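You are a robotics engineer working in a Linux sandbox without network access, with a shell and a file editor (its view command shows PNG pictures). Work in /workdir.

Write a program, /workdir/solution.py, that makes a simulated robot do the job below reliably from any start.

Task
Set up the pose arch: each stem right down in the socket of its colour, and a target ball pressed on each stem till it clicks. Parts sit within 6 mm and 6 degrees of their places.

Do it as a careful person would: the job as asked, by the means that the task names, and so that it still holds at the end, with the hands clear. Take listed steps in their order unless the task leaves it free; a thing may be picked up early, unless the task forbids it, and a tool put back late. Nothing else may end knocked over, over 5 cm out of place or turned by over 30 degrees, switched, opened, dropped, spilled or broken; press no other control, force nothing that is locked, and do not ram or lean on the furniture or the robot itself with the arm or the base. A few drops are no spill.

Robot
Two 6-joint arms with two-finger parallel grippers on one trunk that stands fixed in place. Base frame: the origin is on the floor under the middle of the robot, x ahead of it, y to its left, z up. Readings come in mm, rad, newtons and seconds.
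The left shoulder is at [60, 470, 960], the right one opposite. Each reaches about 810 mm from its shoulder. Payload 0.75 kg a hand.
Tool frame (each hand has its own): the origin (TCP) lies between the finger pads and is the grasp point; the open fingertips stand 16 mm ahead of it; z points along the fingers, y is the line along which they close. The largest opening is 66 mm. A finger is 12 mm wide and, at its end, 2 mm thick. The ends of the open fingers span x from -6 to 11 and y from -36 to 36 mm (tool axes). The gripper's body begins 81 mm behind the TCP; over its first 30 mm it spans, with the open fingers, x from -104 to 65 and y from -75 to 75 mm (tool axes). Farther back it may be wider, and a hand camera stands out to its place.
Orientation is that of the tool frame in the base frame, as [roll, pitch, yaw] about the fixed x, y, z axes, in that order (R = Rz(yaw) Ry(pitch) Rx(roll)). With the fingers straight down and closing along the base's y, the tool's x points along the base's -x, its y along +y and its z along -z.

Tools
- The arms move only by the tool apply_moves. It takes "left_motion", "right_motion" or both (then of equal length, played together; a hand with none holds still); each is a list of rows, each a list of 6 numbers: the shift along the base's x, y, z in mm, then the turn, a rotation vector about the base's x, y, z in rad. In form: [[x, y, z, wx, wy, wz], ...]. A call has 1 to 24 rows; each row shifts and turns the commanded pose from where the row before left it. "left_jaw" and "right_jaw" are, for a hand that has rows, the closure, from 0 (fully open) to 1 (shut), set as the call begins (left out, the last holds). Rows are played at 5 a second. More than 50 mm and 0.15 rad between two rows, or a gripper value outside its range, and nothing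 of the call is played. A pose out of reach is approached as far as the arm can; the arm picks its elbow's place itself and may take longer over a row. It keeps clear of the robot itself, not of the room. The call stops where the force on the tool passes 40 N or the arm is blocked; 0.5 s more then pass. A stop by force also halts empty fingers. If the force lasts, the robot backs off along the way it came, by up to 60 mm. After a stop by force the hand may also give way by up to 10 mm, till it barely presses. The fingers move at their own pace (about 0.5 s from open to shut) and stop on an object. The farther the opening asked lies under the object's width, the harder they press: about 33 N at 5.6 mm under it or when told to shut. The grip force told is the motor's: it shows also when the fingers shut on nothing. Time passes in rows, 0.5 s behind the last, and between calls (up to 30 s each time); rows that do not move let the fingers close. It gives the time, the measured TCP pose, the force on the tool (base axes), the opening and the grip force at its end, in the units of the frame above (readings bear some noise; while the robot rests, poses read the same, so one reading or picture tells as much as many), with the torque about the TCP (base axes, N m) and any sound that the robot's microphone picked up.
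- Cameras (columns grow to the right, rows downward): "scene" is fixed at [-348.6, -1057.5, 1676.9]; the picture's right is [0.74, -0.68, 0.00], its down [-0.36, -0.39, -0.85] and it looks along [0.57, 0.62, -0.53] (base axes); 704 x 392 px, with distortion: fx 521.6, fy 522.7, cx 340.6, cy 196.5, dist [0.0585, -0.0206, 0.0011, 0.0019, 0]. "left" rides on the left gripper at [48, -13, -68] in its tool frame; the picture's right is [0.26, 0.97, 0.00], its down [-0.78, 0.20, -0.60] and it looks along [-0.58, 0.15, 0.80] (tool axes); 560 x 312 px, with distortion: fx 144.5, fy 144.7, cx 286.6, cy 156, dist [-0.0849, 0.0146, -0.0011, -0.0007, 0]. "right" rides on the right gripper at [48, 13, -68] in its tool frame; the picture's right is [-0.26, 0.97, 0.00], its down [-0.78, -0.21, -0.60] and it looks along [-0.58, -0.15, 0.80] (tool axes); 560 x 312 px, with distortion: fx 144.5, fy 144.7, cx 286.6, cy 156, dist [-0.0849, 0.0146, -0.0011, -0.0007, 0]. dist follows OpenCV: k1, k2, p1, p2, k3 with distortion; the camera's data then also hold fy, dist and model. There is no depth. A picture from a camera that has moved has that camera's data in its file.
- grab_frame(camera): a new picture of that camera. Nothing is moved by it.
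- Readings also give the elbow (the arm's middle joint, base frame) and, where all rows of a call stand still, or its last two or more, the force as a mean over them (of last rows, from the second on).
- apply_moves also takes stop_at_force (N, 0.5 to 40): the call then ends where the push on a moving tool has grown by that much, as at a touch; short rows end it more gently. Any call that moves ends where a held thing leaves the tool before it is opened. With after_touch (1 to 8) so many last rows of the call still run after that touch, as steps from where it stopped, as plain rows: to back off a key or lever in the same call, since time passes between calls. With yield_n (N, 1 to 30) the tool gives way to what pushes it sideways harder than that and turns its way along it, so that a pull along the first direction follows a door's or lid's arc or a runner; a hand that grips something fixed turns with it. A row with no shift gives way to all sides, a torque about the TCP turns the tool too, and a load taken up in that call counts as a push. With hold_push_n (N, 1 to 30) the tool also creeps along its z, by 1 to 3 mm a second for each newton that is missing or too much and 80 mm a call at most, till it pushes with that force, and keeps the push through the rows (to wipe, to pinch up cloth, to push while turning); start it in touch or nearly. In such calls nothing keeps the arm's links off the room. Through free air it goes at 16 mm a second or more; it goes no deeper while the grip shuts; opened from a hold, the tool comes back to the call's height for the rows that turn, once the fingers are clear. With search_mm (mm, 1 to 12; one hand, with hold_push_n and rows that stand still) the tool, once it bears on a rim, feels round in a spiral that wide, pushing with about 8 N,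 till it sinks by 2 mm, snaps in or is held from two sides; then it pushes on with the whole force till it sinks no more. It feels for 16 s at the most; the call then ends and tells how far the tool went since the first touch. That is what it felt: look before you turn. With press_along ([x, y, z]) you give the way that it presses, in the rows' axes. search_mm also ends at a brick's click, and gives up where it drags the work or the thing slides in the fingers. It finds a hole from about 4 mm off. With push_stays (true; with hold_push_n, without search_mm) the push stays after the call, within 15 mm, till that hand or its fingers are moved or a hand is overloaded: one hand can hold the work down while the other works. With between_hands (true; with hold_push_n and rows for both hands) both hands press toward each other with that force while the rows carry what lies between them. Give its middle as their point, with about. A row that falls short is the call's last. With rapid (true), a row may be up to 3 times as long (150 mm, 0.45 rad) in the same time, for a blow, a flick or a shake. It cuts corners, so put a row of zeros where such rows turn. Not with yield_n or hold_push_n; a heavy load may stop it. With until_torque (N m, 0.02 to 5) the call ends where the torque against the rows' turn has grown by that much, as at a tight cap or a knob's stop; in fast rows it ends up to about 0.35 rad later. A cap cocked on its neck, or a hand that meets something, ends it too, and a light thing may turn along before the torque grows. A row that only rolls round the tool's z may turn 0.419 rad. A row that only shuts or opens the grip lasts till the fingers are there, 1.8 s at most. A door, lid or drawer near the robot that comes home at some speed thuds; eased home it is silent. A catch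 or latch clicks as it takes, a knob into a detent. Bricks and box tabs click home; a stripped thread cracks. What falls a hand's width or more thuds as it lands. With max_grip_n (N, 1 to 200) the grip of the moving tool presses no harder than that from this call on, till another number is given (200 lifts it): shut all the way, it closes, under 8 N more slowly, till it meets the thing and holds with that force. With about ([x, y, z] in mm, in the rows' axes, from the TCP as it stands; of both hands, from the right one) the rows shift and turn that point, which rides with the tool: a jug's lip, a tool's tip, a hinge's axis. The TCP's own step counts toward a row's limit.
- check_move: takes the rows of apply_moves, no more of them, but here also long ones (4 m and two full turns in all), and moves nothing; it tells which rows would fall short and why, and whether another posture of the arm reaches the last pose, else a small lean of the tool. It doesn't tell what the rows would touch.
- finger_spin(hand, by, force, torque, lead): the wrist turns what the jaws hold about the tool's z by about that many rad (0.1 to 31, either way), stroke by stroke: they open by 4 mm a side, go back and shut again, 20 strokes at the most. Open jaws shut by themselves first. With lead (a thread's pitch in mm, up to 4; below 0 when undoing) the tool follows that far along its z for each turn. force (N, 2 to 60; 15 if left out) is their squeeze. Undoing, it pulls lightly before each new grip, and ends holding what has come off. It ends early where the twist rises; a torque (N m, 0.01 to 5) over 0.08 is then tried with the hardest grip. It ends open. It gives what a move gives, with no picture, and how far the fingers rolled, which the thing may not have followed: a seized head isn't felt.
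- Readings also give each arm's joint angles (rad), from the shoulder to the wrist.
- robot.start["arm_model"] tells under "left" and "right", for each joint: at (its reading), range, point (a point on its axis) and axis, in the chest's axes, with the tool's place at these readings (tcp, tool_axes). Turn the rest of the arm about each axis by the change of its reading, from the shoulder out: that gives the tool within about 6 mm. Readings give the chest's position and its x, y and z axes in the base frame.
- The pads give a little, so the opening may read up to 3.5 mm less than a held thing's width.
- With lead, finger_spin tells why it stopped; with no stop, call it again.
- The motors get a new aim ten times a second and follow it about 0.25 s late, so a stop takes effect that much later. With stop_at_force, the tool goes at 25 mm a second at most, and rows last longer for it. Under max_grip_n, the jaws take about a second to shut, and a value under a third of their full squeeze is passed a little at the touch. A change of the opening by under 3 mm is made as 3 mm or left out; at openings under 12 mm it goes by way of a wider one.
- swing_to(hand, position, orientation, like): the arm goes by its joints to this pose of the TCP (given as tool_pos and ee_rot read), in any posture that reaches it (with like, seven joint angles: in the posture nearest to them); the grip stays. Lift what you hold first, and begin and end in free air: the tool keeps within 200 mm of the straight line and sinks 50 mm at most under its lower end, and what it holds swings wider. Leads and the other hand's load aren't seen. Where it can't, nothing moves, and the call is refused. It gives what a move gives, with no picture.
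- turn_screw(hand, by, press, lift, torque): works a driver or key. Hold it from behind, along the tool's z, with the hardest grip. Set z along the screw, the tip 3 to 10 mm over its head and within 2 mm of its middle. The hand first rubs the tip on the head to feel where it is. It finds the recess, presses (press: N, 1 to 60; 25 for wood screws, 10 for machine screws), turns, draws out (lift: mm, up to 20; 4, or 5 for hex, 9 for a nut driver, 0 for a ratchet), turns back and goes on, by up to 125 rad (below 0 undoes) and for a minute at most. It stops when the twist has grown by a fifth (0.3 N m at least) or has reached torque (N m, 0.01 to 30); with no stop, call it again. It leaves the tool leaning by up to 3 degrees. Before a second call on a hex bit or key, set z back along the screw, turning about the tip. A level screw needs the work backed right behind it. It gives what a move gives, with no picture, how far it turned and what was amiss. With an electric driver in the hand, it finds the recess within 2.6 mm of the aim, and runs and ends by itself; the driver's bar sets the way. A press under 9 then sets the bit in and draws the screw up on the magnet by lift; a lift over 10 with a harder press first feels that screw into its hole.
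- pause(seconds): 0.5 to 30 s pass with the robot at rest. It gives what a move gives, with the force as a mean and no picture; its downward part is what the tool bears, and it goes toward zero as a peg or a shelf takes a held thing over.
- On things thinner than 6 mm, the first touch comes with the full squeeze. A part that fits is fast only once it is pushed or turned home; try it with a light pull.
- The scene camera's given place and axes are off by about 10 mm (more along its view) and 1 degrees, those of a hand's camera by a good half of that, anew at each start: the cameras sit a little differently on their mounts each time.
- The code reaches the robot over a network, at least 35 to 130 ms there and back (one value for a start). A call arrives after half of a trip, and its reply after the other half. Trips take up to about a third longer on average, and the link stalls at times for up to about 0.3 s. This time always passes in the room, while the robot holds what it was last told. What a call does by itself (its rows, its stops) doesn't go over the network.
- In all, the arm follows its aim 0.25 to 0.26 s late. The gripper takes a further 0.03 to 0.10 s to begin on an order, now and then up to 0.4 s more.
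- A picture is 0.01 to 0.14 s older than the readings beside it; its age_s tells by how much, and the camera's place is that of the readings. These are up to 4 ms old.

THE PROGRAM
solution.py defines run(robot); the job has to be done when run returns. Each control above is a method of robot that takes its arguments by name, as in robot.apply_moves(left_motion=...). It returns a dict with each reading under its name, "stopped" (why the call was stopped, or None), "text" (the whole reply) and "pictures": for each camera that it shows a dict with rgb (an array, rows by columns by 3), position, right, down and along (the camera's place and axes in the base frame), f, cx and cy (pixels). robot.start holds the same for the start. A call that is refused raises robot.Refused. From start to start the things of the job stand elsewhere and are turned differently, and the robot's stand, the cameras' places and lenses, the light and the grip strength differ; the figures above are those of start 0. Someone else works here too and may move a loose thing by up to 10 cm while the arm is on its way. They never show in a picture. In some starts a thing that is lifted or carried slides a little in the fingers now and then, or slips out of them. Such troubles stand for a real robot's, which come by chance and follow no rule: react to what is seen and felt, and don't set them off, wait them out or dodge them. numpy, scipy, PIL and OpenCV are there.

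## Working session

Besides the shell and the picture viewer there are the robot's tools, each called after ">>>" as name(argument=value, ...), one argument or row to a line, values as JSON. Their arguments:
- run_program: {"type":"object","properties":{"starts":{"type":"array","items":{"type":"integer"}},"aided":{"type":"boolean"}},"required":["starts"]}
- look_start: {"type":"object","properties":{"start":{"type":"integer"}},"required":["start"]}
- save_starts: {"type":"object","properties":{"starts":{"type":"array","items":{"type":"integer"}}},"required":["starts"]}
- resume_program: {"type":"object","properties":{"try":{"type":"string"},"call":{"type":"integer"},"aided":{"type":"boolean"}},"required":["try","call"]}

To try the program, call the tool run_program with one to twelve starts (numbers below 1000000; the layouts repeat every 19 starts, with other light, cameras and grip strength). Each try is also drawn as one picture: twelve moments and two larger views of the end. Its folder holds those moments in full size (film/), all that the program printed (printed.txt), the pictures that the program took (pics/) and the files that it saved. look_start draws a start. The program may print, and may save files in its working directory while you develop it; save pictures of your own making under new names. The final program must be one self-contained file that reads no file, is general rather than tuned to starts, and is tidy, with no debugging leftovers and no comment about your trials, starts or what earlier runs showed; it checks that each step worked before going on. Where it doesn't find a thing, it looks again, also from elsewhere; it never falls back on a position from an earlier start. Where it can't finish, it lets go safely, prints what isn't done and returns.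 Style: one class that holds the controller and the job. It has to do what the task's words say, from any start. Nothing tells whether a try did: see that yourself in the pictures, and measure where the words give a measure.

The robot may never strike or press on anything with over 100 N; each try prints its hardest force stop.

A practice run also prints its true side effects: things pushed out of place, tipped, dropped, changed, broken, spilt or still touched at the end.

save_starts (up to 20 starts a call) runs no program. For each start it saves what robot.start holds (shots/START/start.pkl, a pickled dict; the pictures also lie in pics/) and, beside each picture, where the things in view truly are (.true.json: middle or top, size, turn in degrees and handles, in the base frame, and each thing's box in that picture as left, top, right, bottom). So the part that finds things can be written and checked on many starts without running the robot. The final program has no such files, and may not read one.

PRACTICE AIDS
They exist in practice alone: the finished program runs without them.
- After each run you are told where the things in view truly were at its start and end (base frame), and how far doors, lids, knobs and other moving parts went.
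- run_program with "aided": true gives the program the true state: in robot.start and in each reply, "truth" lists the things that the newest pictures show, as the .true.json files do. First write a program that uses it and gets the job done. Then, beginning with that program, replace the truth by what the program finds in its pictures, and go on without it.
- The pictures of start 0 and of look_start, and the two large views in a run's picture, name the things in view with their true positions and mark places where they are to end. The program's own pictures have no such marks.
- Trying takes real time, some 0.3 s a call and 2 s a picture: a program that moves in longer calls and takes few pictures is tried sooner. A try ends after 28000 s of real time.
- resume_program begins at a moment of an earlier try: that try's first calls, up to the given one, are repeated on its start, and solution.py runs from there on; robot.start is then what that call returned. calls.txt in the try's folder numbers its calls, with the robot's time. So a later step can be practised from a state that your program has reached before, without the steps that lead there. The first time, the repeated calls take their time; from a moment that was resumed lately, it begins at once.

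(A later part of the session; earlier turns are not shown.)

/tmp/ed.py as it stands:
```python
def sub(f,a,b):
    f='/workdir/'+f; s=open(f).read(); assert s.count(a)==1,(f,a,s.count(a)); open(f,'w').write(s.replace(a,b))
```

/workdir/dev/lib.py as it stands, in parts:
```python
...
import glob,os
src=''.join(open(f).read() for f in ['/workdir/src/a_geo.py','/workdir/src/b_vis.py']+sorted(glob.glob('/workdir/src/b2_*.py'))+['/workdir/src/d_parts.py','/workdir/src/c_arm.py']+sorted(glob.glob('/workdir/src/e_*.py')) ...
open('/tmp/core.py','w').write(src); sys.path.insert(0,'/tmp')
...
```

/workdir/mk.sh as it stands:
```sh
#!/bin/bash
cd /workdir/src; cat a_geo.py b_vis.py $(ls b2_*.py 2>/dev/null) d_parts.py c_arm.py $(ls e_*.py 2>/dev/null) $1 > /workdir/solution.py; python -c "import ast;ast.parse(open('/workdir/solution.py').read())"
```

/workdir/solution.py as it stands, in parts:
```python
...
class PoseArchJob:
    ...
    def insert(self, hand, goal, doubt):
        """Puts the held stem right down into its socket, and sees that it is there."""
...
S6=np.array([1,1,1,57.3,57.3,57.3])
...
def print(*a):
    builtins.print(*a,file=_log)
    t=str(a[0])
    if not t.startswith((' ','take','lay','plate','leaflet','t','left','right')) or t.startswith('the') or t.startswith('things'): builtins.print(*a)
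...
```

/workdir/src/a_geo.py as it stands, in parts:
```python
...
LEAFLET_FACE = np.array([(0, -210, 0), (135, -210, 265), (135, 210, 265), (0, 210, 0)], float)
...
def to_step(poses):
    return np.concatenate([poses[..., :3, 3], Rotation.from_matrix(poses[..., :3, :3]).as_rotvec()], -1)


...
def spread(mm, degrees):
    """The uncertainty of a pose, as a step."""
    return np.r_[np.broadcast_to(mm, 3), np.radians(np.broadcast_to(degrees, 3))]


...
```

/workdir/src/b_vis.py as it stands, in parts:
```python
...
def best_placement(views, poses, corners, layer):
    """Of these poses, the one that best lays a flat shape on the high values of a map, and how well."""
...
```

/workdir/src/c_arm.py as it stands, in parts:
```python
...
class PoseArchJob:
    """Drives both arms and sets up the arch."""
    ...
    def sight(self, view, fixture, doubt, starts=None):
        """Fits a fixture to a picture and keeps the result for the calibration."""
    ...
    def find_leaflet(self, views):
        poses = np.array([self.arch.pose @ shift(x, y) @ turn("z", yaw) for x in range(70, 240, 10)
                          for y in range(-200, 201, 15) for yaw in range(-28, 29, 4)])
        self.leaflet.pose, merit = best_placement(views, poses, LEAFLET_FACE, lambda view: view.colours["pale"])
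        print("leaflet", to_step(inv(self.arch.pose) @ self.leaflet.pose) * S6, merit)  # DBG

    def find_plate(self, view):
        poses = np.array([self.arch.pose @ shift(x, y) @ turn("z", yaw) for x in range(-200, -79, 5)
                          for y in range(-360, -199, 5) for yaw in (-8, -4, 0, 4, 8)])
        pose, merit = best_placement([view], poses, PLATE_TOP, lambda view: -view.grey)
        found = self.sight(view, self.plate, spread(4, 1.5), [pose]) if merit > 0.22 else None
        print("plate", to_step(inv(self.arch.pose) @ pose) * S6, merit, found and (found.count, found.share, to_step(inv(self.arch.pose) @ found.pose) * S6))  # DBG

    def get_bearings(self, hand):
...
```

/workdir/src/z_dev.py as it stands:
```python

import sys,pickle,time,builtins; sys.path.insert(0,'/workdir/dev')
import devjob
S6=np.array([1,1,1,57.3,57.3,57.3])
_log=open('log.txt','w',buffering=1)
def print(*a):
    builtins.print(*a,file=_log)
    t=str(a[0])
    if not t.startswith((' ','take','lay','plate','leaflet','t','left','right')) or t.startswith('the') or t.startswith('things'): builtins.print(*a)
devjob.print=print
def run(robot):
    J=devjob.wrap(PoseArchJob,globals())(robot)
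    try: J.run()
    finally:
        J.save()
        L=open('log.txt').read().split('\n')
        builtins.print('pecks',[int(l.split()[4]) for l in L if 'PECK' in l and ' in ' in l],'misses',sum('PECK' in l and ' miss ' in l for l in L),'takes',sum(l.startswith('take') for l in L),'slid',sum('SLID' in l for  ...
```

```bash
cd /workdir; for r in 029_start12 029_start15 029_start5; do echo == $r; grep "SLID\|^take\|^lay\|PECK\|lost.*stem\|examined" runs/$r/log.txt | cut -c1-110 | awk '/^take|^lay/{print $1,$2,$3,$4,$NF; next} /PECK/{print "   ",$2,$3,$4,$5,$6,$10,$11,$12,$13,$14; next} {print}'; done
```

```text
== 029_start12
take green stem right -1.65]
  grip 0.57 [ 1.74  0.22  1.34 -0.56 -3.29  0.12] SLID
    green right stem 0 in at -0.81 -0.85 z -2.18
take yellow stem left 2.69]
    yellow left stem 0 in at -1.38 0.34 z -0.67
take red stem left 119
    red left stem 0 in at -0.14 0.49 z -0.54
take purple stem left 2.67]
lay purple stem left 170
take purple stem right -0.41]
  grip 0.54 [-1.77  0.13 -0.48  0.33  4.17  0.02] SLID
  grip 0.65 [ 1.6  -0.22  0.    0.97 -4.04  0.16] SLID
    purple right stem 0 miss at -2.29 -0.31 z 26.68
    purple right stem 1 in at -1.24 -0.62 z 1.81
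take blue stem left 23
  grip 0.85 [ 1.62 -0.06  1.14 -0.29 -2.65  0.24] SLID
lay blue stem left 250
take blue stem right 2
    blue right stem 0 in at -0.06 -0.49 z 0.22
  examined [ -77.27 -261.02   13.61] tilt 72.0 yaw -97.0 3 17.1
  examined [  18.87 -237.36   13.87] tilt 73.0 yaw 161.0 3 33.2
  examined [  41.75 -395.49   13.61] tilt 73.0 yaw -144.0 3 29.7
  examined [  61.28 -464.99   14.71] tilt 74.0 yaw 9.0 3 0.0
  examined [-233.45 -389.     14.21] tilt 73.0 yaw 38.0 3 12.8
take ball right [ 358
    green right ball 0 in at -0.69 0.08 z 0.27
take ball right [ 393
    blue right ball 0 in at -0.80 -0.11 z -0.58
take ball right [ 431
    yellow right ball 0 miss at -0.86 0.18 z 8.24
    yellow right ball 1 miss at 1.38 0.53 z 9.47
    yellow right ball 2 miss at 1.29 1.14 z 9.68
    yellow right ball 3 miss at 0.11 0.44 z 9.49
    yellow right ball 4 in at -2.50 -0.60 z -0.15
take ball right [ 503
    purple right ball 0 in at -0.08 0.79 z -0.68
take ball right [ 541
lay ball right [-207.29 555
  examined [-215.75    0.41   13.38] tilt 74.0 yaw 32.0 3 19.4
take ball left [ 572
    red left ball 0 in at -0.54 0.80 z -0.89
== 029_start15
take green stem right -1.58]
    green right stem 0 in at -0.38 -0.01 z -0.58
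take yellow stem left 2.37]
    yellow left stem 0 in at -1.22 1.18 z -3.12
take red stem left 117
    red left stem 0 in at -0.57 0.93 z -0.18
take purple stem left 2.54]
lay purple stem left 166
take purple stem right -0.51]
  grip 0.71 [-1.08 -0.27 -0.29  0.08  3.19  0.18] SLID
    purple right stem 0 miss at -2.77 -1.13 z 27.62
    purple right stem 1 in at 0.94 0.73 z 0.20
take blue stem left 23
  grip 0.69 [ 4.36 -0.01  3.14 -1.26 -6.06  1.31] SLID
lay blue stem left 245
take blue stem right 2
    blue right stem 0 in at 0.37 -0.83 z 0.47
  examined [  -7.55 -228.27   12.86] tilt 74.0 yaw -80.0 3 5.8
  examined [  56.77 -226.09   14.54] tilt 73.0 yaw -49.0 3 5.3
  examined [-231.94 -194.82   15.14] tilt 72.0 yaw -123.0 3 34.9
  examined [-189.35 -317.23   13.32] tilt 73.0 yaw -179.0 3 34.9
  examined [-161.06  -95.55   15.53] tilt 72.0 yaw -96.0 3 11.6
take ball right [ 356
    green right ball 0 in at 0.03 -0.05 z -0.97
take ball right [ 397
    blue right ball 0 in at 0.54 0.79 z -0.93
take ball right [ 441
    yellow right ball 0 miss at -1.55 0.04 z 7.45
    yellow right ball 1 miss at 0.78 0.53 z 8.94
    yellow right ball 2 in at -0.25 0.56 z -0.88
take ball right [ 507
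    purple right ball 0 in at -1.13 -0.31 z -0.02
take ball right [ 551
lay ball right [-208. 567
  examined [-213.79   34.6    14.75] tilt 75.0 yaw -1.0 3 0.0
take ball left [ 583
    red left ball 0 in at -1.59 0.28 z 0.43
== 029_start5
take green stem left 4
    green left stem 0 in at -0.43 0.87 z -1.35
take yellow stem left 2.56]
    yellow left stem 0 in at -1.28 0.54 z -0.46
take red stem left 123
    red left stem 0 in at -0.84 0.82 z -0.72
take purple stem left 2.71]
lay purple stem left 177
take purple stem right 186
    purple right stem 0 in at -1.58 -0.38 z -0.08
take blue stem left 22
lay blue stem left 241
take blue stem right 248
    blue right stem 0 in at 0.64 0.08 z 1.84
  examined [ -56.52 -272.11   13.  ] tilt 75.0 yaw 125.0 3 32.6
  examined [-250.81 -292.8    12.38] tilt 74.0 yaw -11.0 3 38.6
  examined [-218.45 -245.61   12.78] tilt 73.0 yaw 88.0 3 32.8
  examined [-139.04 -279.32   28.6 ] tilt 3.0 yaw -30.0 3 -0.2
  examined [-220.77  -94.35   12.95] tilt 74.0 yaw 162.0 3 35.3
take ball right [ 331
    green right ball 0 miss at -0.97 0.52 z 9.58
    green right ball 1 miss at 0.32 -0.82 z 9.60
    green right ball 2 miss at 1.10 -1.12 z 9.05
    green right ball 3 miss at -1.22 -0.60 z 9.63
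    green right ball 4 in at 0.85 -0.55 z 0.37
take ball right [ 407
    blue right ball 0 miss at -0.78 0.66 z 8.78
    blue right ball 1 in at 0.30 -0.31 z -0.45
take ball right [ 452
    yellow right ball 0 in at 0.40 0.10 z -0.47
take ball right [ 493
    purple right ball 0 miss at -2.46 -1.27 z 8.13
    purple right ball 1 miss at 0.49 1.50 z 7.99
    purple right ball 2 miss at -0.82 1.28 z 7.97
    purple right ball 3 miss at -1.36 -0.31 z 7.02
    purple right ball 4 miss at 0.41 1.48 z 8.00
    purple right ball 5 in at 0.27 -0.12 z -1.19
take ball right [ 581
lay ball right [-208.94 598
  examined [-214.53  -38.22   13.45] tilt 71.0 yaw -27.0 3 32.5
take ball left [ 611
    red left ball 0 miss at -0.74 1.39 z 9.01
    red left ball 1 in at -1.15 -0.58 z -1.01
```

```bash
cd /workdir && cat src/a_geo.py
```

```text
"""Sets up the pose arch: five stems into their sockets, then a target ball onto each stem.

Everything is found by fitting the known shapes of the parts to the pictures of the hand
cameras. The same pictures calibrate the arms. A part that no single hand can both fetch and
fit is laid on the table in between and taken up again.

Lengths are in mm. A pose is a 4 x 4 matrix; a step is a shift and a rotation vector.
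"""
from contextlib import suppress
from itertools import product
from types import SimpleNamespace as Record

import cv2
import numpy as np
from numpy.linalg import inv, norm
from scipy.ndimage import gaussian_filter, gaussian_filter1d, maximum_filter
from scipy.optimize import least_squares
from scipy.spatial import ConvexHull, cKDTree
from scipy.spatial.transform import Rotation

# The robot.
SIDES = {"left": 1, "right": -1}
SHOULDER = np.array([60.0, 470.0, 960.0])
UPPER_ARM, ELBOW_BEND, FOREARM, HAND = 305.94, 0.1974, 300.0, 199.8
JOINT_MIN = np.array([-3.054, -1.815, 0.035, -3.054, -1.833, -3.054])
JOINT_MAX = np.array([3.054, 1.222, 3.107, 3.054, 2.199, 3.054])
JOINT_SAG = np.array([0, 3.1, 3.1, 3.0, 3.0, 0]) * 1e-3  # rad for each N m of weight
JOINT_PLAY = np.array([5.0, 6.5, 8.0, 2.5, 3.0, 2.5]) * 1e-3  # rad, lost to friction
JOINT_PLAY_LOADED = np.array([0, 1.0, 0, 0, 0, 0]) * 1e-3  # and this for each N m
JOINT_STIFFNESS = np.array([43, 265, 227, 65, 140, 25])  # N m for each rad
JOINT_LEVER = np.array([550, 550, 400, 150, 200, 60])  # mm at the tool for each rad
WIDEST = 66.0
FINGERTIP = 15.25
PAD_X = 3.0
# Where the left hand first looks from, and the right one mirrored: x, y, z, and tilt and yaw in degrees.
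STATIONS = (((330, 330, 1020, 15, 15), (360, 170, 1030, 25, -25), (360, 20, 1020, 15, -55)),
            ((380, 60, 1040, 25, -30), (400, 250, 1030, 20, -45), (360, 400, 1020, 20, -15)),
            ((280, 280, 1000, 10, 0), (290, 120, 1020, 20, 10), (300, -40, 1040, 20, -30)))

# The parts.
TABLE = 740.0
HUES = {"red": 0, "yellow": 47, "green": 137, "blue": 216, "purple": 280}
STEM_LENGTH = {"green": 124, "red": 84, "blue": 104, "purple": 84, "yellow": 104}  # in rack order
SOCKET_TILT = {"red": (-36, 0), "yellow": (-18, -18), "green": (0, 0), "blue": (18, -18), "purple": (36, 0)}
STEM_WIDTH, PIN_LENGTH, PIN_RADIUS, SOCKET_DEPTH = 11.9, 9.3, 3.0, 28.5
STEM_LEAN = 1.3  # degrees that it sags in a slanting socket
BALL_RADIUS, COLLAR_RADIUS, COLLAR_START, COLLAR_END = 14.0, 8.0, 11.6, 24.0
BALL_TILT = 75.0  # degrees off upright, when it lies on sphere and collar
PLATE_TOP = np.array([(-24, -132, 6), (24, -132, 6), (24, 132, 6), (-24, 132, 6)], float)  # of the balls' peg plate
LEAFLET_FACE = np.array([(0, -210, 0), (135, -210, 265), (135, 210, 265), (0, 210, 0)], float)


class Setback(Exception):
    """A step did not work out; it may be tried again."""


# ---------------------------------------------------------------------------------- poses

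def shift(x=0.0, y=0.0, z=0.0):
    pose = np.eye(4)
    pose[:3, 3] = x, y, z
    return pose


def turn(axis, degrees):
    i, j = {"x": (1, 2), "y": (2, 0), "z": (0, 1)}[axis]
    cos, sin = np.cos(np.radians(degrees)), np.sin(np.radians(degrees))
    poses = np.tile(np.eye(4), np.shape(degrees) + (1, 1))
    poses[..., i, i], poses[..., i, j], poses[..., j, i], poses[..., j, j] = cos, -sin, sin, cos
    return poses


def from_step(steps):
    steps = np.asarray(steps, float)
    poses = np.zeros(steps.shape[:-1] + (4, 4))
    poses[..., :3, :3] = Rotation.from_rotvec(steps[..., 3:]).as_matrix()
    poses[..., :3, 3], poses[..., 3, 3] = steps[..., :3], 1
    return poses


def to_step(poses):
    return np.concatenate([poses[..., :3, 3], Rotation.from_matrix(poses[..., :3, :3]).as_rotvec()], -1)


def carry(pose, points):
    return np.asarray(points, float) @ np.swapaxes(pose[..., :3, :3], -1, -2) + (
        pose[:3, 3] if pose.ndim == 2 else pose[..., None, :3, 3])


def unit(vectors):
    return vectors / (norm(vectors, axis=-1, keepdims=True) + 1e-12)


def angle(a, b):
    return np.degrees(np.arccos(np.clip(np.sum(unit(a) * unit(b), -1), -1, 1)))


def pointing(place, axis):
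    """A pose at a place whose z goes along an axis."""
    return from_step(np.r_[place, unit(np.cross(UP, axis) + (1e-9, 0, 0)) * np.radians(angle(UP, axis))])


def spread(mm, degrees):
    """The uncertainty of a pose, as a step."""
    return np.r_[np.broadcast_to(mm, 3), np.radians(np.broadcast_to(degrees, 3))]


DOWN, UP = turn("y", 180), np.array([0.0, 0.0, 1.0])


# ----------------------------------------------------------------------------- kinematics

def links(hand, q):
    """The arm at joint angles q: its joints' places and axes, and the pose of the tool."""
    a, bend = np.degrees(np.moveaxis(q, -1, 0)), np.degrees(ELBOW_BEND)
    base = shift(*SHOULDER * (1, SIDES[hand], 1)) @ turn("z", a[0])
    elbow = base @ turn("y", a[1] + bend) @ shift(z=UPPER_ARM)
    wrist = elbow @ turn("y", a[2] - bend) @ shift(z=FOREARM) @ turn("z", a[3])
    tool = wrist @ turn("y", a[4]) @ turn("z", a[5]) @ shift(z=HAND)
    joints = ((base, 2), (base, 1), (elbow, 1), (wrist, 2), (wrist, 1), (tool, 2))
    return Record(tool=tool, points=np.stack([frame[..., :3, 3] for frame, _ in joints], -2),
                  axes=np.stack([frame[..., :3, axis] for frame, axis in joints], -2))


def postures(hand, poses):
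    """The two sets of joint angles (wrist bent either way) for each pose; NaN if out of reach."""
    wrist = poses[..., :3, 3] - HAND * poses[..., :3, 2] - SHOULDER * (1, SIDES[hand], 1)
    span = norm(wrist, axis=-1)
    swing = np.arctan2(wrist[..., 1], wrist[..., 0])
    with np.errstate(invalid="ignore"):
        bend = np.arccos((span ** 2 - UPPER_ARM ** 2 - FOREARM ** 2) / (2 * UPPER_ARM * FOREARM))
    lean = np.arccos(wrist[..., 2] / span) - np.arctan2(FOREARM * np.sin(bend), UPPER_ARM + FOREARM * np.cos(bend))
    cs, ss, cp, sp = np.cos(swing), np.sin(swing), np.cos(lean + bend), np.sin(lean + bend)
    forearm = np.stack([cs * cp, ss * cp, -sp, -ss, cs, 0 * cs, cs * sp, ss * sp, cp], -1)
    m = forearm.reshape(span.shape + (3, 3)) @ poses[..., :3, :3]
    return np.stack([np.stack([swing, lean - ELBOW_BEND, bend + ELBOW_BEND,
                               np.arctan2(way * m[..., 1, 2], way * m[..., 0, 2]),
                               way * np.arccos(np.clip(m[..., 2, 2], -1, 1)),
                               np.arctan2(way * m[..., 2, 1], -way * m[..., 2, 0])], -1) for way in (1, -1)], -2)


def nearest_posture(hand, pose, near):
    both = postures(hand, pose)
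    return both[np.argmin(np.abs(both - near).sum(1))]


def ease(q):
    """How far (rad) a posture is from the joint limits, the stretched arm and the straight wrist."""
    limits = np.minimum(q - JOINT_MIN, JOINT_MAX - q).min(-1) - 0.04
    return np.nan_to_num(np.minimum(limits, np.minimum(q[..., 2] - 0.45, np.abs(q[..., 4]) - 0.2)), nan=-1)


def weight(hand, q):
    """The torque (N m) of the arm's own weight on each joint, for each of several postures."""
    arm = links(hand, q)
    masses = ((0.8, arm.points[:, 1:3].mean(1, keepdims=True), 1), (0.75, arm.points[:, 2:4].mean(1, keepdims=True), 2),
              (0.8, carry(arm.tool, [[-8, 0, -115]]), 5))
    return sum(kg * 9.81e-3 * (np.cross(centre - arm.points, [0, 0, -1]) * arm.axes).sum(2) * (np.arange(6) <= last)
               for kg, centre, last in masses)


# --------------------------------------------------------------------------------- shapes

def lattice(xs, ys, zs):
    """The points of a grid, indexed by x, y and z."""
    return np.stack(np.meshgrid(xs, ys, zs, indexing="ij"), -1).astype(float)


def box(x, y, z):
    """The corners of a box; each argument is a (from, to) pair or a centred size."""
    return np.array(list(product(*[(-s / 2, s / 2) if np.isscalar(s) else s for s in (x, y, z)])), float)


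def cylinder(radius, low, high):
    around = np.arange(24) * np.pi / 12
    return np.array([(radius * np.cos(a), radius * np.sin(a), z) for a in around for z in (low, high)])


def sphere(radius, count):
    z, around = (np.arange(count) + 0.5) * 2 / count - 1, np.arange(count) * np.pi * (3 - 5 ** 0.5)
    return radius * np.c_[np.sqrt(1 - z * z) * np.cos(around), np.sqrt(1 - z * z) * np.sin(around), z]


WAYS = sphere(1, 1500)


def solid(corners, look=None):
    """A convex body. Its look is a colour, 'dark', 'plain', or None if its edges are not to be used."""
    hull = ConvexHull(corners)
    face, corner = np.nonzero(hull.neighbors > np.arange(len(hull.neighbors))[:, None])
    normals = np.stack([hull.equations[face, :3], hull.equations[hull.neighbors[face, corner], :3]], 1)
    ends = corners[np.stack([hull.simplices[face, (corner + k) % 3] for k in (1, 2)], 1)]
    real = normals.prod(1).sum(1) < 0.99999
    centre = corners.mean(0)
    return Record(look=look, corners=corners, ends=ends[real], normals=normals[real], centre=centre,
                  radius=norm(corners - centre, axis=1).max(), planes=np.unique(hull.equations.round(5), axis=0))


def socket_mouth(colour):
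    """The pose of a socket's mouth on the arch, whose origin is on the table under its middle."""
    across, lean = SOCKET_TILT[colour]
    return shift(z=-148.2) @ turn("x", across) @ shift(z=210) @ turn("y", lean) @ shift(z=31.5)


def arch_solids():
    arc = np.linspace(-1, 1, 33) * np.arccos(158 / 209.9)
    body = np.array([(x, 209.9 * np.sin(a), 209.9 * np.cos(a) - 148.7) for x in (-25.9, 25.9) for a in arc])
    return [solid(box(118.5, 347.8, (0, 9.4)), "plain"), solid(body, "plain")] + [
        solid(carry(socket_mouth(colour), box(24.4, 24.4, (-44, 0))), colour) for colour in HUES]


def rack_cup(colour):
    """The pose of a stem's foot in the rack."""
    return shift(0, 45 * (list(STEM_LENGTH).index(colour) - 2), 6)


def rack_solids():
    return [solid(box(49.4, 249.4, (0, 6)), "plain")] + [
        solid(carry(rack_cup(colour), box(21.5, 21.5, (0, 19.8))), "plain") for colour in HUES]


def stem_solids(colour):
    """A stem has its origin in its foot and its z toward the pin."""
    shoulder = STEM_LENGTH[colour] - PIN_LENGTH
    return [solid(box(STEM_WIDTH, STEM_WIDTH, (0, shoulder)), colour),
            solid(cylinder(PIN_RADIUS, shoulder - 1, STEM_LENGTH[colour]), "plain")]


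def ball_solids():
    """A ball has its origin in the sphere's middle and its collar toward -z."""
    return [solid(sphere(BALL_RADIUS, 400), "plain"), solid(cylinder(COLLAR_RADIUS, -COLLAR_END, -COLLAR_START), "plain")]


def finger_section(z, width, side, margin=0.0):
    """The corners of a finger's cross-section at z, in the tool's frame."""
    levels = (-81, -30, FINGERTIP)
    x_low, x_high, inner, outer = (np.interp(z, levels, values) for values in (
        (-24, -17.6, -1.7), (24, 17.4, 8.25), (4.4, 4.4, 0), (44, 21.5, 1.9)))
    return box((x_low - margin, x_high + margin), side * (width / 2 + np.array([inner - margin, outer + margin])), (z,))


def finger_solids(width):
    """The fingers' front parts, whose shape is exact, and a generous hull of the rest."""
    return [solid(np.vstack([finger_section(z, width, side, margin) for z, margin in sections]), look)
            for side in (1, -1)
            for sections, look in ((((FINGERTIP, 0), (-24, 0)), "dark"), (((-21, 1), (-45, 5), (-81, 5)), None))]


def hand_points(width):
    """Points on the hand, each with the room that it needs."""
    fingers = np.vstack([finger_section(z, width, side) for side in (1, -1) for z in np.linspace(FINGERTIP, -81, 14)])
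    body = np.array(list(product(np.linspace(-35, 35, 5), np.linspace(-75, 75, 9), (-81, -111))) +
                    list(product(np.linspace(-104, 65, 11), (-28, 0, 28), (-81, -110, -140))) +
                    list(product((40, 62), (-30, -10, 10, 30), (-62,))), float)
    points = np.vstack([fingers, body])
    return points, np.interp(points[:, 2], (-81, 5, FINGERTIP), (8, 1, 0))


def distances(points, body, reach):
    """How far points lie outside a solid; right where this is under reach, else too little."""
    far = norm(points - body.centre, axis=1) - body.radius
    close = far < reach
    if len(body.planes) < 100 and close.any():
        far[close] = (points[close] @ body.planes[:, :3].T + body.planes[:, 3]).max(1)
    return far
```

```bash
cd /workdir && cat src/b_vis.py src/b2_ball.py
```

```text
# --------------------------------------------------------------------------------- vision

def colour_cast(pictures):
    """The tint of the brighter half of these pictures, which is the table's."""
    smooth = np.vstack([cv2.GaussianBlur(picture["rgb"].astype(np.float32), (0, 0), 1.0) for picture in pictures])
    grey = smooth.mean(2)
    bright = (grey >= np.median(grey)) & (grey < 245)
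    return np.median(smooth[bright] / (grey[bright, None] + 1e-3), axis=0)


def develop(picture, pose, cast):
    """A white-balanced picture with its lens, its camera's pose and a map of each colour."""
    image = picture["rgb"].astype(np.float32) / cast
    hue, saturation, value = cv2.split(cv2.cvtColor(cv2.GaussianBlur(image, (0, 0), 0.7) / 255, cv2.COLOR_RGB2HSV))
    coloured = np.clip((saturation * value / (value + 0.047) - 0.17) / 0.15, 0, 1)
    colours = {name: coloured * np.clip((30 - np.abs((hue - centre + 180) % 360 - 180)) / 10, 0, 1)
               for name, centre in HUES.items()}
    smooth = cv2.GaussianBlur(image, (0, 0), 1.0)
    grey = smooth.mean(2)
    level = np.percentile(grey, 80)
    colours["dark"] = np.clip(2.5 - 4 * grey / level, 0, 1)
    # The balls are a shade warmer than the table, on their shaded side too.
    warmth = (smooth[..., 0] - smooth[..., 2]) / np.maximum(grey, 0.85 * level) / 0.05
    colours["pale"] = np.maximum(np.clip(warmth, 0, 1), picture["rgb"].max(2) > 247) * (1 - coloured)
    return Record(image=image, grey=image.mean(2) / level, colours=colours, pose=pose, size=np.array(grey.shape[::-1]),
                  focal=np.array([picture["f"], picture["fy"]]), centre=np.array([picture["cx"], picture["cy"]]),
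                  lens=np.array(picture["dist"], float))


def project(view, points):
    local = (points - view.pose[:3, 3]) @ view.pose[:3, :3]
    depth = np.maximum(local[..., 2], 1.0)
    x, y = local[..., 0] / depth, local[..., 1] / depth
    k1, k2, p1, p2 = view.lens[:4]
    r2 = x * x + y * y
    gain = 1 + r2 * (k1 + r2 * k2)
    return view.centre + view.focal * np.stack([x * gain + 2 * p1 * x * y + p2 * (r2 + 2 * x * x),
                                                y * gain + p1 * (r2 + 2 * y * y) + 2 * p2 * x * y], -1)


def rays(view, pixels):
    matrix = np.array([[view.focal[0], 0, view.centre[0]], [0, view.focal[1], view.centre[1]], [0, 0, 1]])
    flat = cv2.undistortPointsIter(np.asarray(pixels, float).reshape(-1, 1, 2), matrix, view.lens,
                                   None, None, (3, 50, 1e-6))[:, 0]
    return unit(np.c_[flat, np.ones(len(flat))]) @ view.pose[:3, :3].T


def in_frame(view, pixels, margin=3):
    return ((pixels > margin) & (pixels < view.size - 1 - margin)).all(-1)


def sample(layer, pixels):
    """The values of a picture or a map at fractional pixels."""
    flat = np.clip(pixels, -9, 9999).reshape(-1, 2).astype(np.float32)
    grid = np.resize(flat, (len(flat) // 1024 + 1, 1024, 2)) if len(flat) else np.zeros((1, 1, 2), np.float32)
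    values = cv2.remap(layer, grid, None, cv2.INTER_CUBIC, borderMode=cv2.BORDER_REPLICATE)
    return values.reshape((-1,) + layer.shape[2:])[:len(flat)].reshape(pixels.shape[:-1] + layer.shape[2:])


def hidden(view, points, things):
    """Which points lie behind, or inside, one of these things."""
    covered = np.zeros(len(points), bool)
    for thing in things:
        back = inv(thing.pose)
        local, eye = carry(back, points), carry(back, view.pose[:3, 3])
        sight = unit(local - eye)
        for body in thing.solids:
            near = norm(np.cross(sight, body.centre - eye), axis=1) < body.radius
            if near.any():
                height = local[near] @ body.planes[:, :3].T + body.planes[:, 3] + 0.3
                rate = (eye - local[near]) @ body.planes[:, :3].T
                crossing = -height / np.where(rate == 0, 1e-9, rate)
                enters = np.where(rate < 0, crossing, 0).max(1)
                covered[near] |= np.maximum(enters, 0) < np.minimum(np.where(rate >= 0, crossing, 1).min(1), 1)
    return covered


def outline(view, thing, blockers, spacing=2.5):
    """Points on the edges of a thing that the camera sees, and the way across each edge in the picture."""
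    eye = carry(inv(thing.pose), view.pose[:3, 3])
    rows = []
    for number, body in enumerate(thing.solids):
        if body.look:
            facing = ((eye - body.ends[:, :1]) * body.normals).sum(2) > 0
            rim = facing[:, 0] != facing[:, 1]
            crease = facing.all(1) & (body.normals.prod(1).sum(1) < 0.9) & (body.look != "dark")
            sight = unit(body.ends - eye)
            length = (rim | crease) * np.radians(angle(sight[:, 0], sight[:, 1])) * view.focal[0] / spacing
            total = np.cumsum(length)
            marks = np.arange(0.5, total[-1])
            edge = np.searchsorted(total, marks)
            along = body.ends[edge, 1] - body.ends[edge, 0]
            point = body.ends[edge, 1] - along * ((total[edge] - marks) / length[edge])[:, None]
            rows.append(np.c_[point, unit(along), body.normals[edge].sum(1), rim[edge], np.full(len(edge), number)])
    rows = np.vstack(rows)
    rows = rows[in_frame(view, project(view, carry(thing.pose, rows[:, :3])))]
    rows = rows[~hidden(view, carry(thing.pose, rows[:, :3]), [thing] + blockers)]
    pixels, ahead, outside = (project(view, carry(thing.pose, rows[:, :3] + 0.1 * way))
                              for way in (0, rows[:, 3:6], rows[:, 6:9]))
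    across = unit(ahead - pixels)[:, ::-1] * (1, -1)
    across *= np.where(((outside - pixels) * across).sum(1) < 0, -1, 1)[:, None]
    # Edges that run side by side within the blur can't be told apart.
    i, j = cKDTree(pixels).query_pairs(3.5, output_type="ndarray").T
    apart = np.abs(((pixels[i] - pixels[j]) * across[i]).sum(1))
    twins = (np.abs((across[i] * across[j]).sum(1)) > 0.97) & (apart > 0.6) & (apart < 2.7)
    keep = ~np.isin(np.arange(len(rows)), np.r_[i[twins], j[twins]])
    part = rows[keep, 10].astype(int)
    return Record(points=rows[keep, :3], pixels=pixels[keep], across=across[keep], rim=rows[keep, 9] > 0, part=part,
                  looks=np.array([body.look or "" for body in thing.solids])[part])


def find_edges(view, marks, reach):
    """For each point of an outline, the nearest fitting edge in the picture and how much it counts."""
    offsets = np.arange(-reach - 2.5, reach + 2.6, 0.5)
    line = marks.pixels[:, None] + offsets[:, None] * marks.across[:, None]
    sideways = (marks.across[:, ::-1] * (1, -1))[:, None]
    profile = np.maximum(sum(sample(view.image, line + k * sideways) for k in (-1, 0, 1)) / 3, 0)
    slope = 2 * gaussian_filter1d(profile, 1.2, axis=1, order=1)
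    strength = norm(slope, axis=2)
    peak = (strength >= np.roll(strength, 1, 1)) & (strength > np.roll(strength, -1, 1)) & (np.abs(offsets) <= reach)
    merit = peak * (strength > 3) * np.minimum(strength, 25) ** 0.7 * np.exp(-2 * (offsets / reach) ** 2)
    merit[marks.looks == "dark"] *= slope[marks.looks == "dark"].sum(2) > 12
    for colour in set(marks.looks) & set(HUES):
        these = marks.looks == colour
        painted = sample(view.colours[colour], line[these]) > 0.5
        merit[these] *= np.roll(painted, 4, 1) & (np.roll(painted, -5, 1) != marks.rim[these, None])
    row, column = np.arange(len(line)), np.clip(merit.argmax(1), 2, len(offsets) - 3)
    worth = (merit.max(1, initial=0) > 0) * np.minimum(strength[row, column] / 12, 1)
    # Blur mixes light, not grey values, so the exact place is taken from the picture without its gamma.
    strength = norm(gaussian_filter1d(profile ** 1.6, 1.2, axis=1, order=1), axis=2)
    column += np.argmax([strength[row, column + k] for k in (-1, 0, 1)], 0) - 1
    before, at, after = (strength[row, column + k] for k in (-1, 0, 1))
    fine = np.clip(0.25 * (before - after) / np.minimum(before - 2 * at + after, -1e-6), -0.5, 0.5)
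    return marks.pixels + (offsets[column] + fine)[:, None] * marks.across, worth


def placed(thing, pose):
    return Record(solids=thing.solids, pose=pose)


def search(sights, thing, pivot, doubt):
    """The pose, within about doubt (in the pivot's frame), that best lays a thing on its colours.

    Each of the sights is a picture and the things that may be in the way in it.
    """
    outlines = [(view, outline(view, thing, blockers)) for view, blockers in sights]
    rims = [(view, colour, marks.points[these], marks.across[these]) for view, marks in outlines
            for colour in sorted(set(marks.looks) & set(view.colours)) for these in [(marks.looks == colour) & marks.rim]]
    mean, width, random = np.zeros(6), doubt, np.random.default_rng(0)
    for blur in (3, 3, 2.5, 2, 1.5, 1.5, 1, 1, 1) if rims else ():
        steps = mean + width * random.normal(size=(250, 6))
        poses = pivot @ from_step(steps) @ inv(pivot) @ thing.pose
        merit = -((steps / doubt) ** 2).sum(1)
        for view, colour, points, across in rims:
            layer = cv2.GaussianBlur(view.colours[colour], (0, 0), blur)
            pixels, across = project(view, carry(poses, points)), (blur + 1) * across
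            merit += (sample(layer, pixels - across) - sample(layer, pixels + across)).sum(1) * blur
        best = steps[np.argsort(-merit)[:20]]
        mean, width = best[:10].mean(0), (width + best.std(0)) / 2
    return pivot @ from_step(mean) @ inv(pivot) @ thing.pose


def fit(sights, thing, pivot, doubt, reaches=(5, 4, 3, 2)):
    """Fits a thing's edges to the sights, keeping within about doubt of its pose.

    Gives the pose, the information on it (in the pivot's frame), and for each of the thing's solids
    the number of edge points in sight and the number that met an edge.
    """
    start, total = inv(pivot) @ thing.pose, np.zeros(6)
    for reach in reaches:
        moved = placed(thing, pivot @ from_step(total) @ start)
        found = [(view, marks, *find_edges(view, marks, reach))
                 for view, marks in ((view, outline(view, moved, blockers)) for view, blockers in sights)]
        for _ in range(3):
            errors, slopes = [], []
            for view, marks, edges, _ in found:
                local = carry(from_step(total) @ start, marks.points)
                error = [((project(view, carry(pivot, local + way)) - edges) * marks.across).sum(1)
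                         for way in np.vstack([np.zeros(3), 0.01 * np.eye(3)])]
                slope = (np.array(error[1:]) - error[0]).T / 0.01
                errors.append(error[0])
                slopes.append(np.c_[slope, np.cross(local - total[:3], slope)])
            error, slope, worth = np.concatenate(errors), np.vstack(slopes), np.concatenate([f[3] for f in found])
            weights = worth / (1 + (error / (0.35 * reach)) ** 2) ** 2 / 0.5 ** 2
            information = slope.T @ (slope * weights[:, None])
            total -= np.linalg.solve(information + np.diag(doubt ** -2.0), slope.T @ (weights * error) + total / doubt ** 2)
    part = np.concatenate([f[1].part for f in found])
    telling = np.concatenate([f[1].rim | (f[1].looks == "plain") for f in found])
    seen, met = (np.bincount(part, telling * w, len(thing.solids)) for w in (1, (worth > 0) & (np.abs(error) < 0.8)))
    return Record(pose=pivot @ from_step(total) @ start, information=information, seen=seen, met=met,
                  count=met.sum(), share=met.sum() / max(seen.sum(), 1))


def match(sights, thing, pivot, doubt):
    """Searches for a thing by its colours, then fits its edges."""
    return fit(sights, placed(thing, search(sights, thing, pivot, doubt)), pivot, doubt)


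def fixture_candidates(view, thing, count=4):
    """The likeliest poses on the table of a thing with several colours, facing the robot."""
    places = lattice(range(220, 720, 7), range(-450, 550, 7), 0)[:, :, 0]
    layers = {colour: cv2.GaussianBlur(cv2.dilate(layer, np.ones((3, 3))), (0, 0), 2) for colour, layer in view.colours.items()}
    yaws, merit = np.arange(-40, 41, 8), []
    for yaw in yaws:
        pose = shift(z=TABLE) @ turn("z", yaw)
        merit.append(0)
        for body in thing.solids:
            if body.look in HUES:
                pixels = project(view, places + carry(pose, body.centre + (0, 0, 10)))
                merit[-1] += sample(layers[body.look], pixels) * in_frame(view, pixels)
    merit = np.array(merit)
    peaks = np.argwhere((merit == maximum_filter(merit, (len(yaws), 7, 7))) & (merit > 1.2))
    peaks = sorted(peaks, key=lambda peak: -merit[tuple(peak)])[:count]
    return [shift(*places[row, column, :2], TABLE) @ turn("z", yaws[k]) for k, row, column in peaks]



def best_placement(views, poses, corners, layer):
    """Of these poses, the one that best lays a flat shape on the high values of a map, and how well."""
    following = np.roll(corners, 1, 0)
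    border = np.linspace(corners, following, 12)[1:-1]
    inward, merit = unit(corners.mean(0) - (corners + following) / 2), 0
    for view, margin in product(views, (4, 10)):
        pixels = project(view, carry(poses, np.array([border + margin * inward, border - margin * inward]).reshape(-1, 3)))
        free = (in_frame(view, pixels) & (sample(view.unmasked, pixels) > 0.5)).reshape(len(poses), 2, -1).all(1)
        inner, outer = sample(layer(view), pixels).reshape(len(poses), 2, -1).swapaxes(0, 1)
        merit += ((inner - outer) * free).mean(1) / 2
    return poses[np.argmax(merit)], merit.max()


def painted(view, colour, points, blockers):
    """For each point, whether the camera has it in sight, and whether it then shows this colour."""
    pixels = project(view, points)
    in_sight = in_frame(view, pixels) & (sample(view.unmasked, pixels) > 0.5)
    in_sight[in_sight] = ~hidden(view, points[in_sight], blockers)
    return in_sight, in_sight & (sample(view.colours[colour], pixels) > 0.5)


def largest_cluster(points, reach):
    """The points within reach of the one that has the most neighbours."""
    if len(points) == 0:
        return points
    crowded = np.argmax(cKDTree(points).query_ball_point(points, reach / 2, return_length=True))
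    return points[norm(points - points[crowded], axis=1) < reach]


def limb(view, centres, radii, count=24):
    """Rings of points round the lines of sight to these centres, indexed by centre, radius and direction."""
    sight = unit(centres - view.pose[:3, 3])
    sideways = unit(np.cross(sight, view.pose[:3, 1]))
    around = np.arange(count)[:, None] * 2 * np.pi / count
    ways = np.cos(around) * sideways[:, None] + np.sin(around) * np.cross(sight, sideways)[:, None]
    return centres[:, None, None] + np.array(radii)[:, None, None] * ways[:, None]


def roundness(view, centres):
    """How much each centre looks like that of a ball: 1 for a pale disc of its size on a plain ground."""
    pixels = project(view, limb(view, centres, BALL_RADIUS * np.array([0.35, 0.75, 1.3])))
    pale = sample(view.colours["pale"], pixels)
    return ((pale[:, :2].min(1) - pale[:, 2]) * in_frame(view, pixels[:, 2], 0)).mean(1)


def ball_candidates(view, table, blockers):
    """The places on the table where a picture shows something like a ball, each with its roundness."""
    places = lattice(range(200, 800, 3), range(-700, 600, 3), table + 17)[:, :, 0]
    pixels = project(view, places)
    likely = (in_frame(view, pixels) & (norm(places - view.pose[:3, 3], axis=2) < 420)
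              & (sample(view.colours["pale"], pixels) > 0.6))
    merit = np.zeros(likely.shape)
    merit[likely] = roundness(view, places[likely])
    peaks = (merit == maximum_filter(merit, 11)) & (merit > 0.3)
    clear = ~hidden(view, places[peaks], blockers)
    return list(zip(places[peaks][clear], merit[peaks][clear]))


def locate_sphere(views, centre, doubt):
    """The centre, within about doubt (mm along the base's axes), that best lays a ball on the pale discs."""
    mean, width, random = centre, np.array(doubt, float), np.random.default_rng(0)
    for _ in range(9):
        centres = mean + width * random.normal(size=(150, 3))
        merit = -0.01 * (((centres - centre) / doubt) ** 2).sum(1)
        for view in views:
            pixel = norm(centre - view.pose[:3, 3]) / view.focal[0]
            pixels = project(view, limb(view, centres, BALL_RADIUS + 1.3 * np.array([-pixel, pixel]), 48))
            pale = sample(view.colours["pale"], pixels)
            merit += ((pale[:, 0] - pale[:, 1]) * in_frame(view, pixels[:, 1], 0)).mean(1)
        best = centres[np.argsort(-merit)[:15]]
        mean, width = best[:8].mean(0), 0.3 * width + best.std(0)
    return mean


def collar_evidence(view, centre, ways):
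    """How much a picture shows a collar that points each of these ways from a ball's centre.

    The shiny collar is striped along its axis, and the stripes end where it does.
    """
    eye = view.pose[:3, 3] - centre
    facing = unit(eye - (ways @ eye)[:, None] * ways)
    across, along = np.linspace(-10, 10, 21), np.arange(13, COLLAR_END + 4.1)
    section = (across[:, None] * np.cross(ways, facing)[:, None]
               + np.sqrt(np.maximum(COLLAR_RADIUS ** 2 - across ** 2, 0))[:, None] * facing[:, None])
    points = section[:, :, None] + along[:, None] * ways[:, None, None]
    pixels = project(view, centre + points)
    off_limb = norm(np.cross(unit(points - eye), eye), axis=-1) - BALL_RADIUS
    in_front = (off_limb < -1.5) & (points @ eye > 0)
    free = ((off_limb > 1.5) | in_front) & in_frame(view, pixels) & (sample(view.unmasked, pixels) > 0.5)
    grey = np.sqrt(np.maximum(sample(cv2.GaussianBlur(view.grey, (0, 0), 0.6), pixels), 0.01))
    stripes = np.diff(grey, axis=1) * free[:, 1:] * free[:, :-1]
    side, beyond = (np.abs(stripes[..., part].sum(2)).sum(1) for part in (along < COLLAR_END, along > COLLAR_END + 1))
    steps = np.abs(grey[..., 2:] - grey[..., :-2]) * free[..., 2:] * free[..., :-2]
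    end = steps[:, np.abs(across) < COLLAR_RADIUS][..., along[1:-1] == COLLAR_END].sum((1, 2))
    cost = (free * (4 + 20 * in_front * sample(view.colours["pale"], pixels))).mean((1, 2))
    return (side - beyond) * norm(np.cross(ways, unit(eye)), axis=1) + 2 * end - cost


def mask_out(view, things):
    """A map that is 1 where none of these things, which are close to the camera, is in the picture."""
    mask = np.ones(view.grey.shape, np.float32)
    for thing in things:
        for body in thing.solids:
            pixels = project(view, carry(thing.pose, body.corners))
            cv2.fillConvexPoly(mask, cv2.convexHull(np.clip(pixels, -2000, 2000).round().astype(np.int32)), 0)
    return cv2.erode(mask, np.ones((5, 5)))


def likeliest(ways, evidence):
    """The mean of the ways round the best one."""
    near = angle(ways, ways[np.argmax(evidence)]) < 20
    return unit((near * np.exp(evidence - evidence.max())) @ ways)


def held_stem(sights, stem, grip):
    """The grip that pictures (with poses in the tool's frame) show for a stem that may have slid and turned."""
    pivot = pointing((PAD_X, 0, 9), grip[:3, 2] * (1, 0, 1))
    near, far = (match(sights, placed(stem, grip), pivot, spread((0.2, 0.2, mm), (0.4, degrees, 0.5)))
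                 for mm, degrees in ((5, 4), (8, 15)))
    return far if far.count > 1.15 * near.count + 4 * len(sights) else near


def held_ball(sights, ball, grip, down):
    """The same for a ball. Its distance can't be seen well, so a slide is taken to have gone downward."""
    def best(slides, turns):
        fits = []
        for slide, degrees in product(slides, turns):
            centre = grip[:3, 3] + slide
            pivot = pointing(centre, (centre - sights[0][0].pose[:3, 3]) * (1, 0, 1))
            start = shift(*centre) @ turn("y", degrees) @ shift(*-grip[:3, 3]) @ grip
            fits.append(fit(sights, placed(ball, start), pivot, spread((2, 0.2, 0.15), (0.8, 0.6, 0.8)), (4, 3, 2)))
            fits[-1].count -= 0.002 * abs(degrees) * fits[-1].count
        return max(fits, key=lambda found: found.count)

    stayed = best(np.outer((0, -1.5, 1.5), (0.86, 0, 0.5)), [0])
    if stayed.share > 0.7:
        return stayed
    slid = best(np.outer((0, 4, 7, 10), unit(down * (1, 0, 1))), (0, 12, -12, 25, -25, 40, -40))
    return slid if slid.count > 1.5 * stayed.count + 5 * len(sights) else stayed
```

```bash
cd /workdir && cp -r src /tmp/src_bak4 && cat /tmp/ed.py && python - <<'EOF'
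import sys; sys.path.insert(0,'/tmp')
from ed import sub
sub('/workdir/src/a_geo.py','''

class Setback(Exception):
    """A step did not work out; it may be tried again."""

''','''
Setback = RuntimeError  # raised where a step did not work out; it may be tried again

''')
sub('/workdir/src/c_arm.py','''        self.leaflet.pose, merit = best_placement(views, poses, LEAFLET_FACE, lambda view: view.colours["pale"])
        print("leaflet", to_step(inv(self.arch.pose) @ self.leaflet.pose) * S6, merit)  # DBG
''','''        self.leaflet.pose = best_placement(views, poses, LEAFLET_FACE, lambda view: view.colours["pale"])[0]
        print("leaflet", to_step(inv(self.arch.pose) @ self.leaflet.pose) * S6)  # DBG
''')
sub('/workdir/src/c_arm.py','''        found = self.sight(view, self.plate, spread(4, 1.5), [pose]) if merit > 0.22 else None
        print("plate", to_step(inv(self.arch.pose) @ pose) * S6, merit, found and (found.count, found.share, to_step(inv(self.arch.pose) @ found.pose) * S6))  # DBG
''','''        if merit > 0.22:
            self.sight(view, self.plate, spread(4, 1.5), [pose])
        print("plate", to_step(inv(self.arch.pose) @ pose) * S6, merit)  # DBG
''')
sub('/workdir/src/b_vis.py','''for k, row, column in peaks]



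def''','''for k, row, column in peaks]


def''')
EOF
cat > src/z_final.py <<'EOF'


def run(robot):
    PoseArchJob(robot).run()
EOF
cat > final.sh <<'EOF'
#!/bin/bash
cd /workdir; ./mk.sh z_final.py; grep -v "# DBG" solution.py > /tmp/s.py; mv /tmp/s.py solution.py; python -c "import ast;ast.parse(open('/workdir/solution.py').read())"; grep -n "S6\|self.calls\|open(\|pickle" solution.py; wc -l solution.py; awk 'length>125' solution.py | wc -l
EOF
chmod +x final.sh; ./final.sh
```

```text
def sub(f,a,b):
    f='/workdir/'+f; s=open(f).read(); assert s.count(a)==1,(f,a,s.count(a)); open(f,'w').write(s.replace(a,b))
1624 solution.py
6Traceback (most recent call last):
  File "<stdin>", line 3, in <module>
  File "/tmp/ed.py", line 2, in sub
    f='/workdir/'+f; s=open(f).read(); assert s.count(a)==1,(f,a,s.count(a)); open(f,'w').write(s.replace(a,b))
                       ~~~~^^^
FileNotFoundError: [Errno 2] No such file or directory: '/workdir//workdir/src/a_geo.py'
```

>>> run_program(
  starts=[1003,1009],
)

```text
start 1003: the program ran to its end; ended at 1015 s after 723 calls; force stops 0; side effects: none; picture: runs/030_start1003/film.png
truly, at the start (base frame, mm): red stem middle [420.0, 175.0, 788.0], turned -90.0 degrees; yellow stem middle [420.0, 310.0, 798.0], turned -90.0 degrees; green stem middle [420.0, 130.0, 808.0], turned -90.0 degrees; blue stem middle [420.0, 220.0, 798.0], turned -90.0 degrees; purple stem middle [420.0, 265.0, 788.0], turned -90.0 degrees; target ball middle [399.0, -173.0, 753.0], turned -102.0 degrees; target ball middle [326.0, -272.0, 753.0], turned -128.0 degrees; target ball middle [553.0, -304.0, 753.0], turned -82.0 degrees; target ball middle [620.0, -301.0, 753.0], turned -47.0 degrees; target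 ball middle [366.0, -389.0, 753.0], turned 180.0 degrees
truly, at the end (base frame, mm): red stem middle [560.0, 81.0, 799.0], turned 90.0 degrees; yellow stem middle [542.0, 12.0, 842.0], turned -91.0 degrees; green stem middle [560.0, -70.0, 868.0], turned -90.0 degrees; blue stem middle [542.0, -152.0, 842.0], turned -6.0 degrees; purple stem middle [560.0, -221.0, 799.0], turned 0.0 degrees; target ball middle [560.0, -70.0, 940.0], turned 172.0 degrees; target ball middle [560.0, 113.0, 840.0], turned 122.0 degrees; target ball middle [522.0, -172.0, 897.0], turned 142.0 degrees; target ball middle [521.0, 32.0, 897.0], turned -134.0 degrees; target ball middle [561.0, -253.0, 840.0], turned -166.0 degrees
The pose arch is set up.

start 1009: the program ran to its end; ended at 856 s after 596 calls; force stops 0; side effects: none; picture: runs/030_start1009/film.png
truly, at the start (base frame, mm): red stem middle [370.0, 225.0, 788.0], turned -90.0 degrees; yellow stem middle [370.0, 360.0, 798.0], turned -90.0 degrees; green stem middle [370.0, 180.0, 808.0], turned -90.0 degrees; blue stem middle [370.0, 270.0, 798.0], turned -90.0 degrees; purple stem middle [370.0, 315.0, 788.0], turned -90.0 degrees; target ball middle [335.0, -82.0, 753.0], turned 10.0 degrees; target ball middle [461.0, -233.0, 753.0], turned 73.0 degrees; target ball middle [302.0, -233.0, 753.0], turned -94.0 degrees; target ball middle [553.0, -303.0, 753.0], turned 116.0 degrees; target ball middle [278.0, -406.0, 753.0], turned 114.0 degrees
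truly, at the end (base frame, mm): red stem middle [510.0, 131.0, 799.0], turned 90.0 degrees; yellow stem middle [492.0, 62.0, 842.0], turned -91.0 degrees; green stem middle [510.0, -20.0, 868.0], turned -180.0 degrees; blue stem middle [492.0, -102.0, 842.0], turned -6.0 degrees; purple stem middle [510.0, -171.0, 799.0], turned 0.0 degrees; target ball middle [510.0, -20.0, 940.0], turned 176.0 degrees; target ball middle [471.0, -122.0, 897.0], turned 129.0 degrees; target ball middle [471.0, 82.0, 897.0], turned -149.0 degrees; target ball middle [509.0, -203.0, 840.0], turned 173.0 degrees; target ball middle [511.0, 163.0, 840.0], turned 174.0 degrees
The pose arch is set up.
```

```bash
cd /workdir && python - <<'EOF'
import sys; sys.path.insert(0,'/tmp')
from ed import sub
sub('src/a_geo.py','''

class Setback(Exception):
    """A step did not work out; it may be tried again."""

''','''
Setback = RuntimeError  # raised where a step did not work out; it may be tried again

''')
sub('src/c_arm.py','''        self.leaflet.pose, merit = best_placement(views, poses, LEAFLET_FACE, lambda view: view.colours["pale"])
        print("leaflet", to_step(inv(self.arch.pose) @ self.leaflet.pose) * S6, merit)  # DBG
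''','''        self.leaflet.pose = best_placement(views, poses, LEAFLET_FACE, lambda view: view.colours["pale"])[0]
        print("leaflet", to_step(inv(self.arch.pose) @ self.leaflet.pose) * S6)  # DBG
''')
sub('src/c_arm.py','''        found = self.sight(view, self.plate, spread(4, 1.5), [pose]) if merit > 0.22 else None
        print("plate", to_step(inv(self.arch.pose) @ pose) * S6, merit, found and (found.count, found.share, to_step(inv(self.arch.pose) @ found.pose) * S6))  # DBG
''','''        if merit > 0.22:
            self.sight(view, self.plate, spread(4, 1.5), [pose])
        print("plate", to_step(inv(self.arch.pose) @ pose) * S6, merit)  # DBG
''')
sub('src/b_vis.py','''for k, row, column in peaks]



def''','''for k, row, column in peaks]


def''')
EOF
./mk.sh z_dev.py
```

```text
(no output)
```

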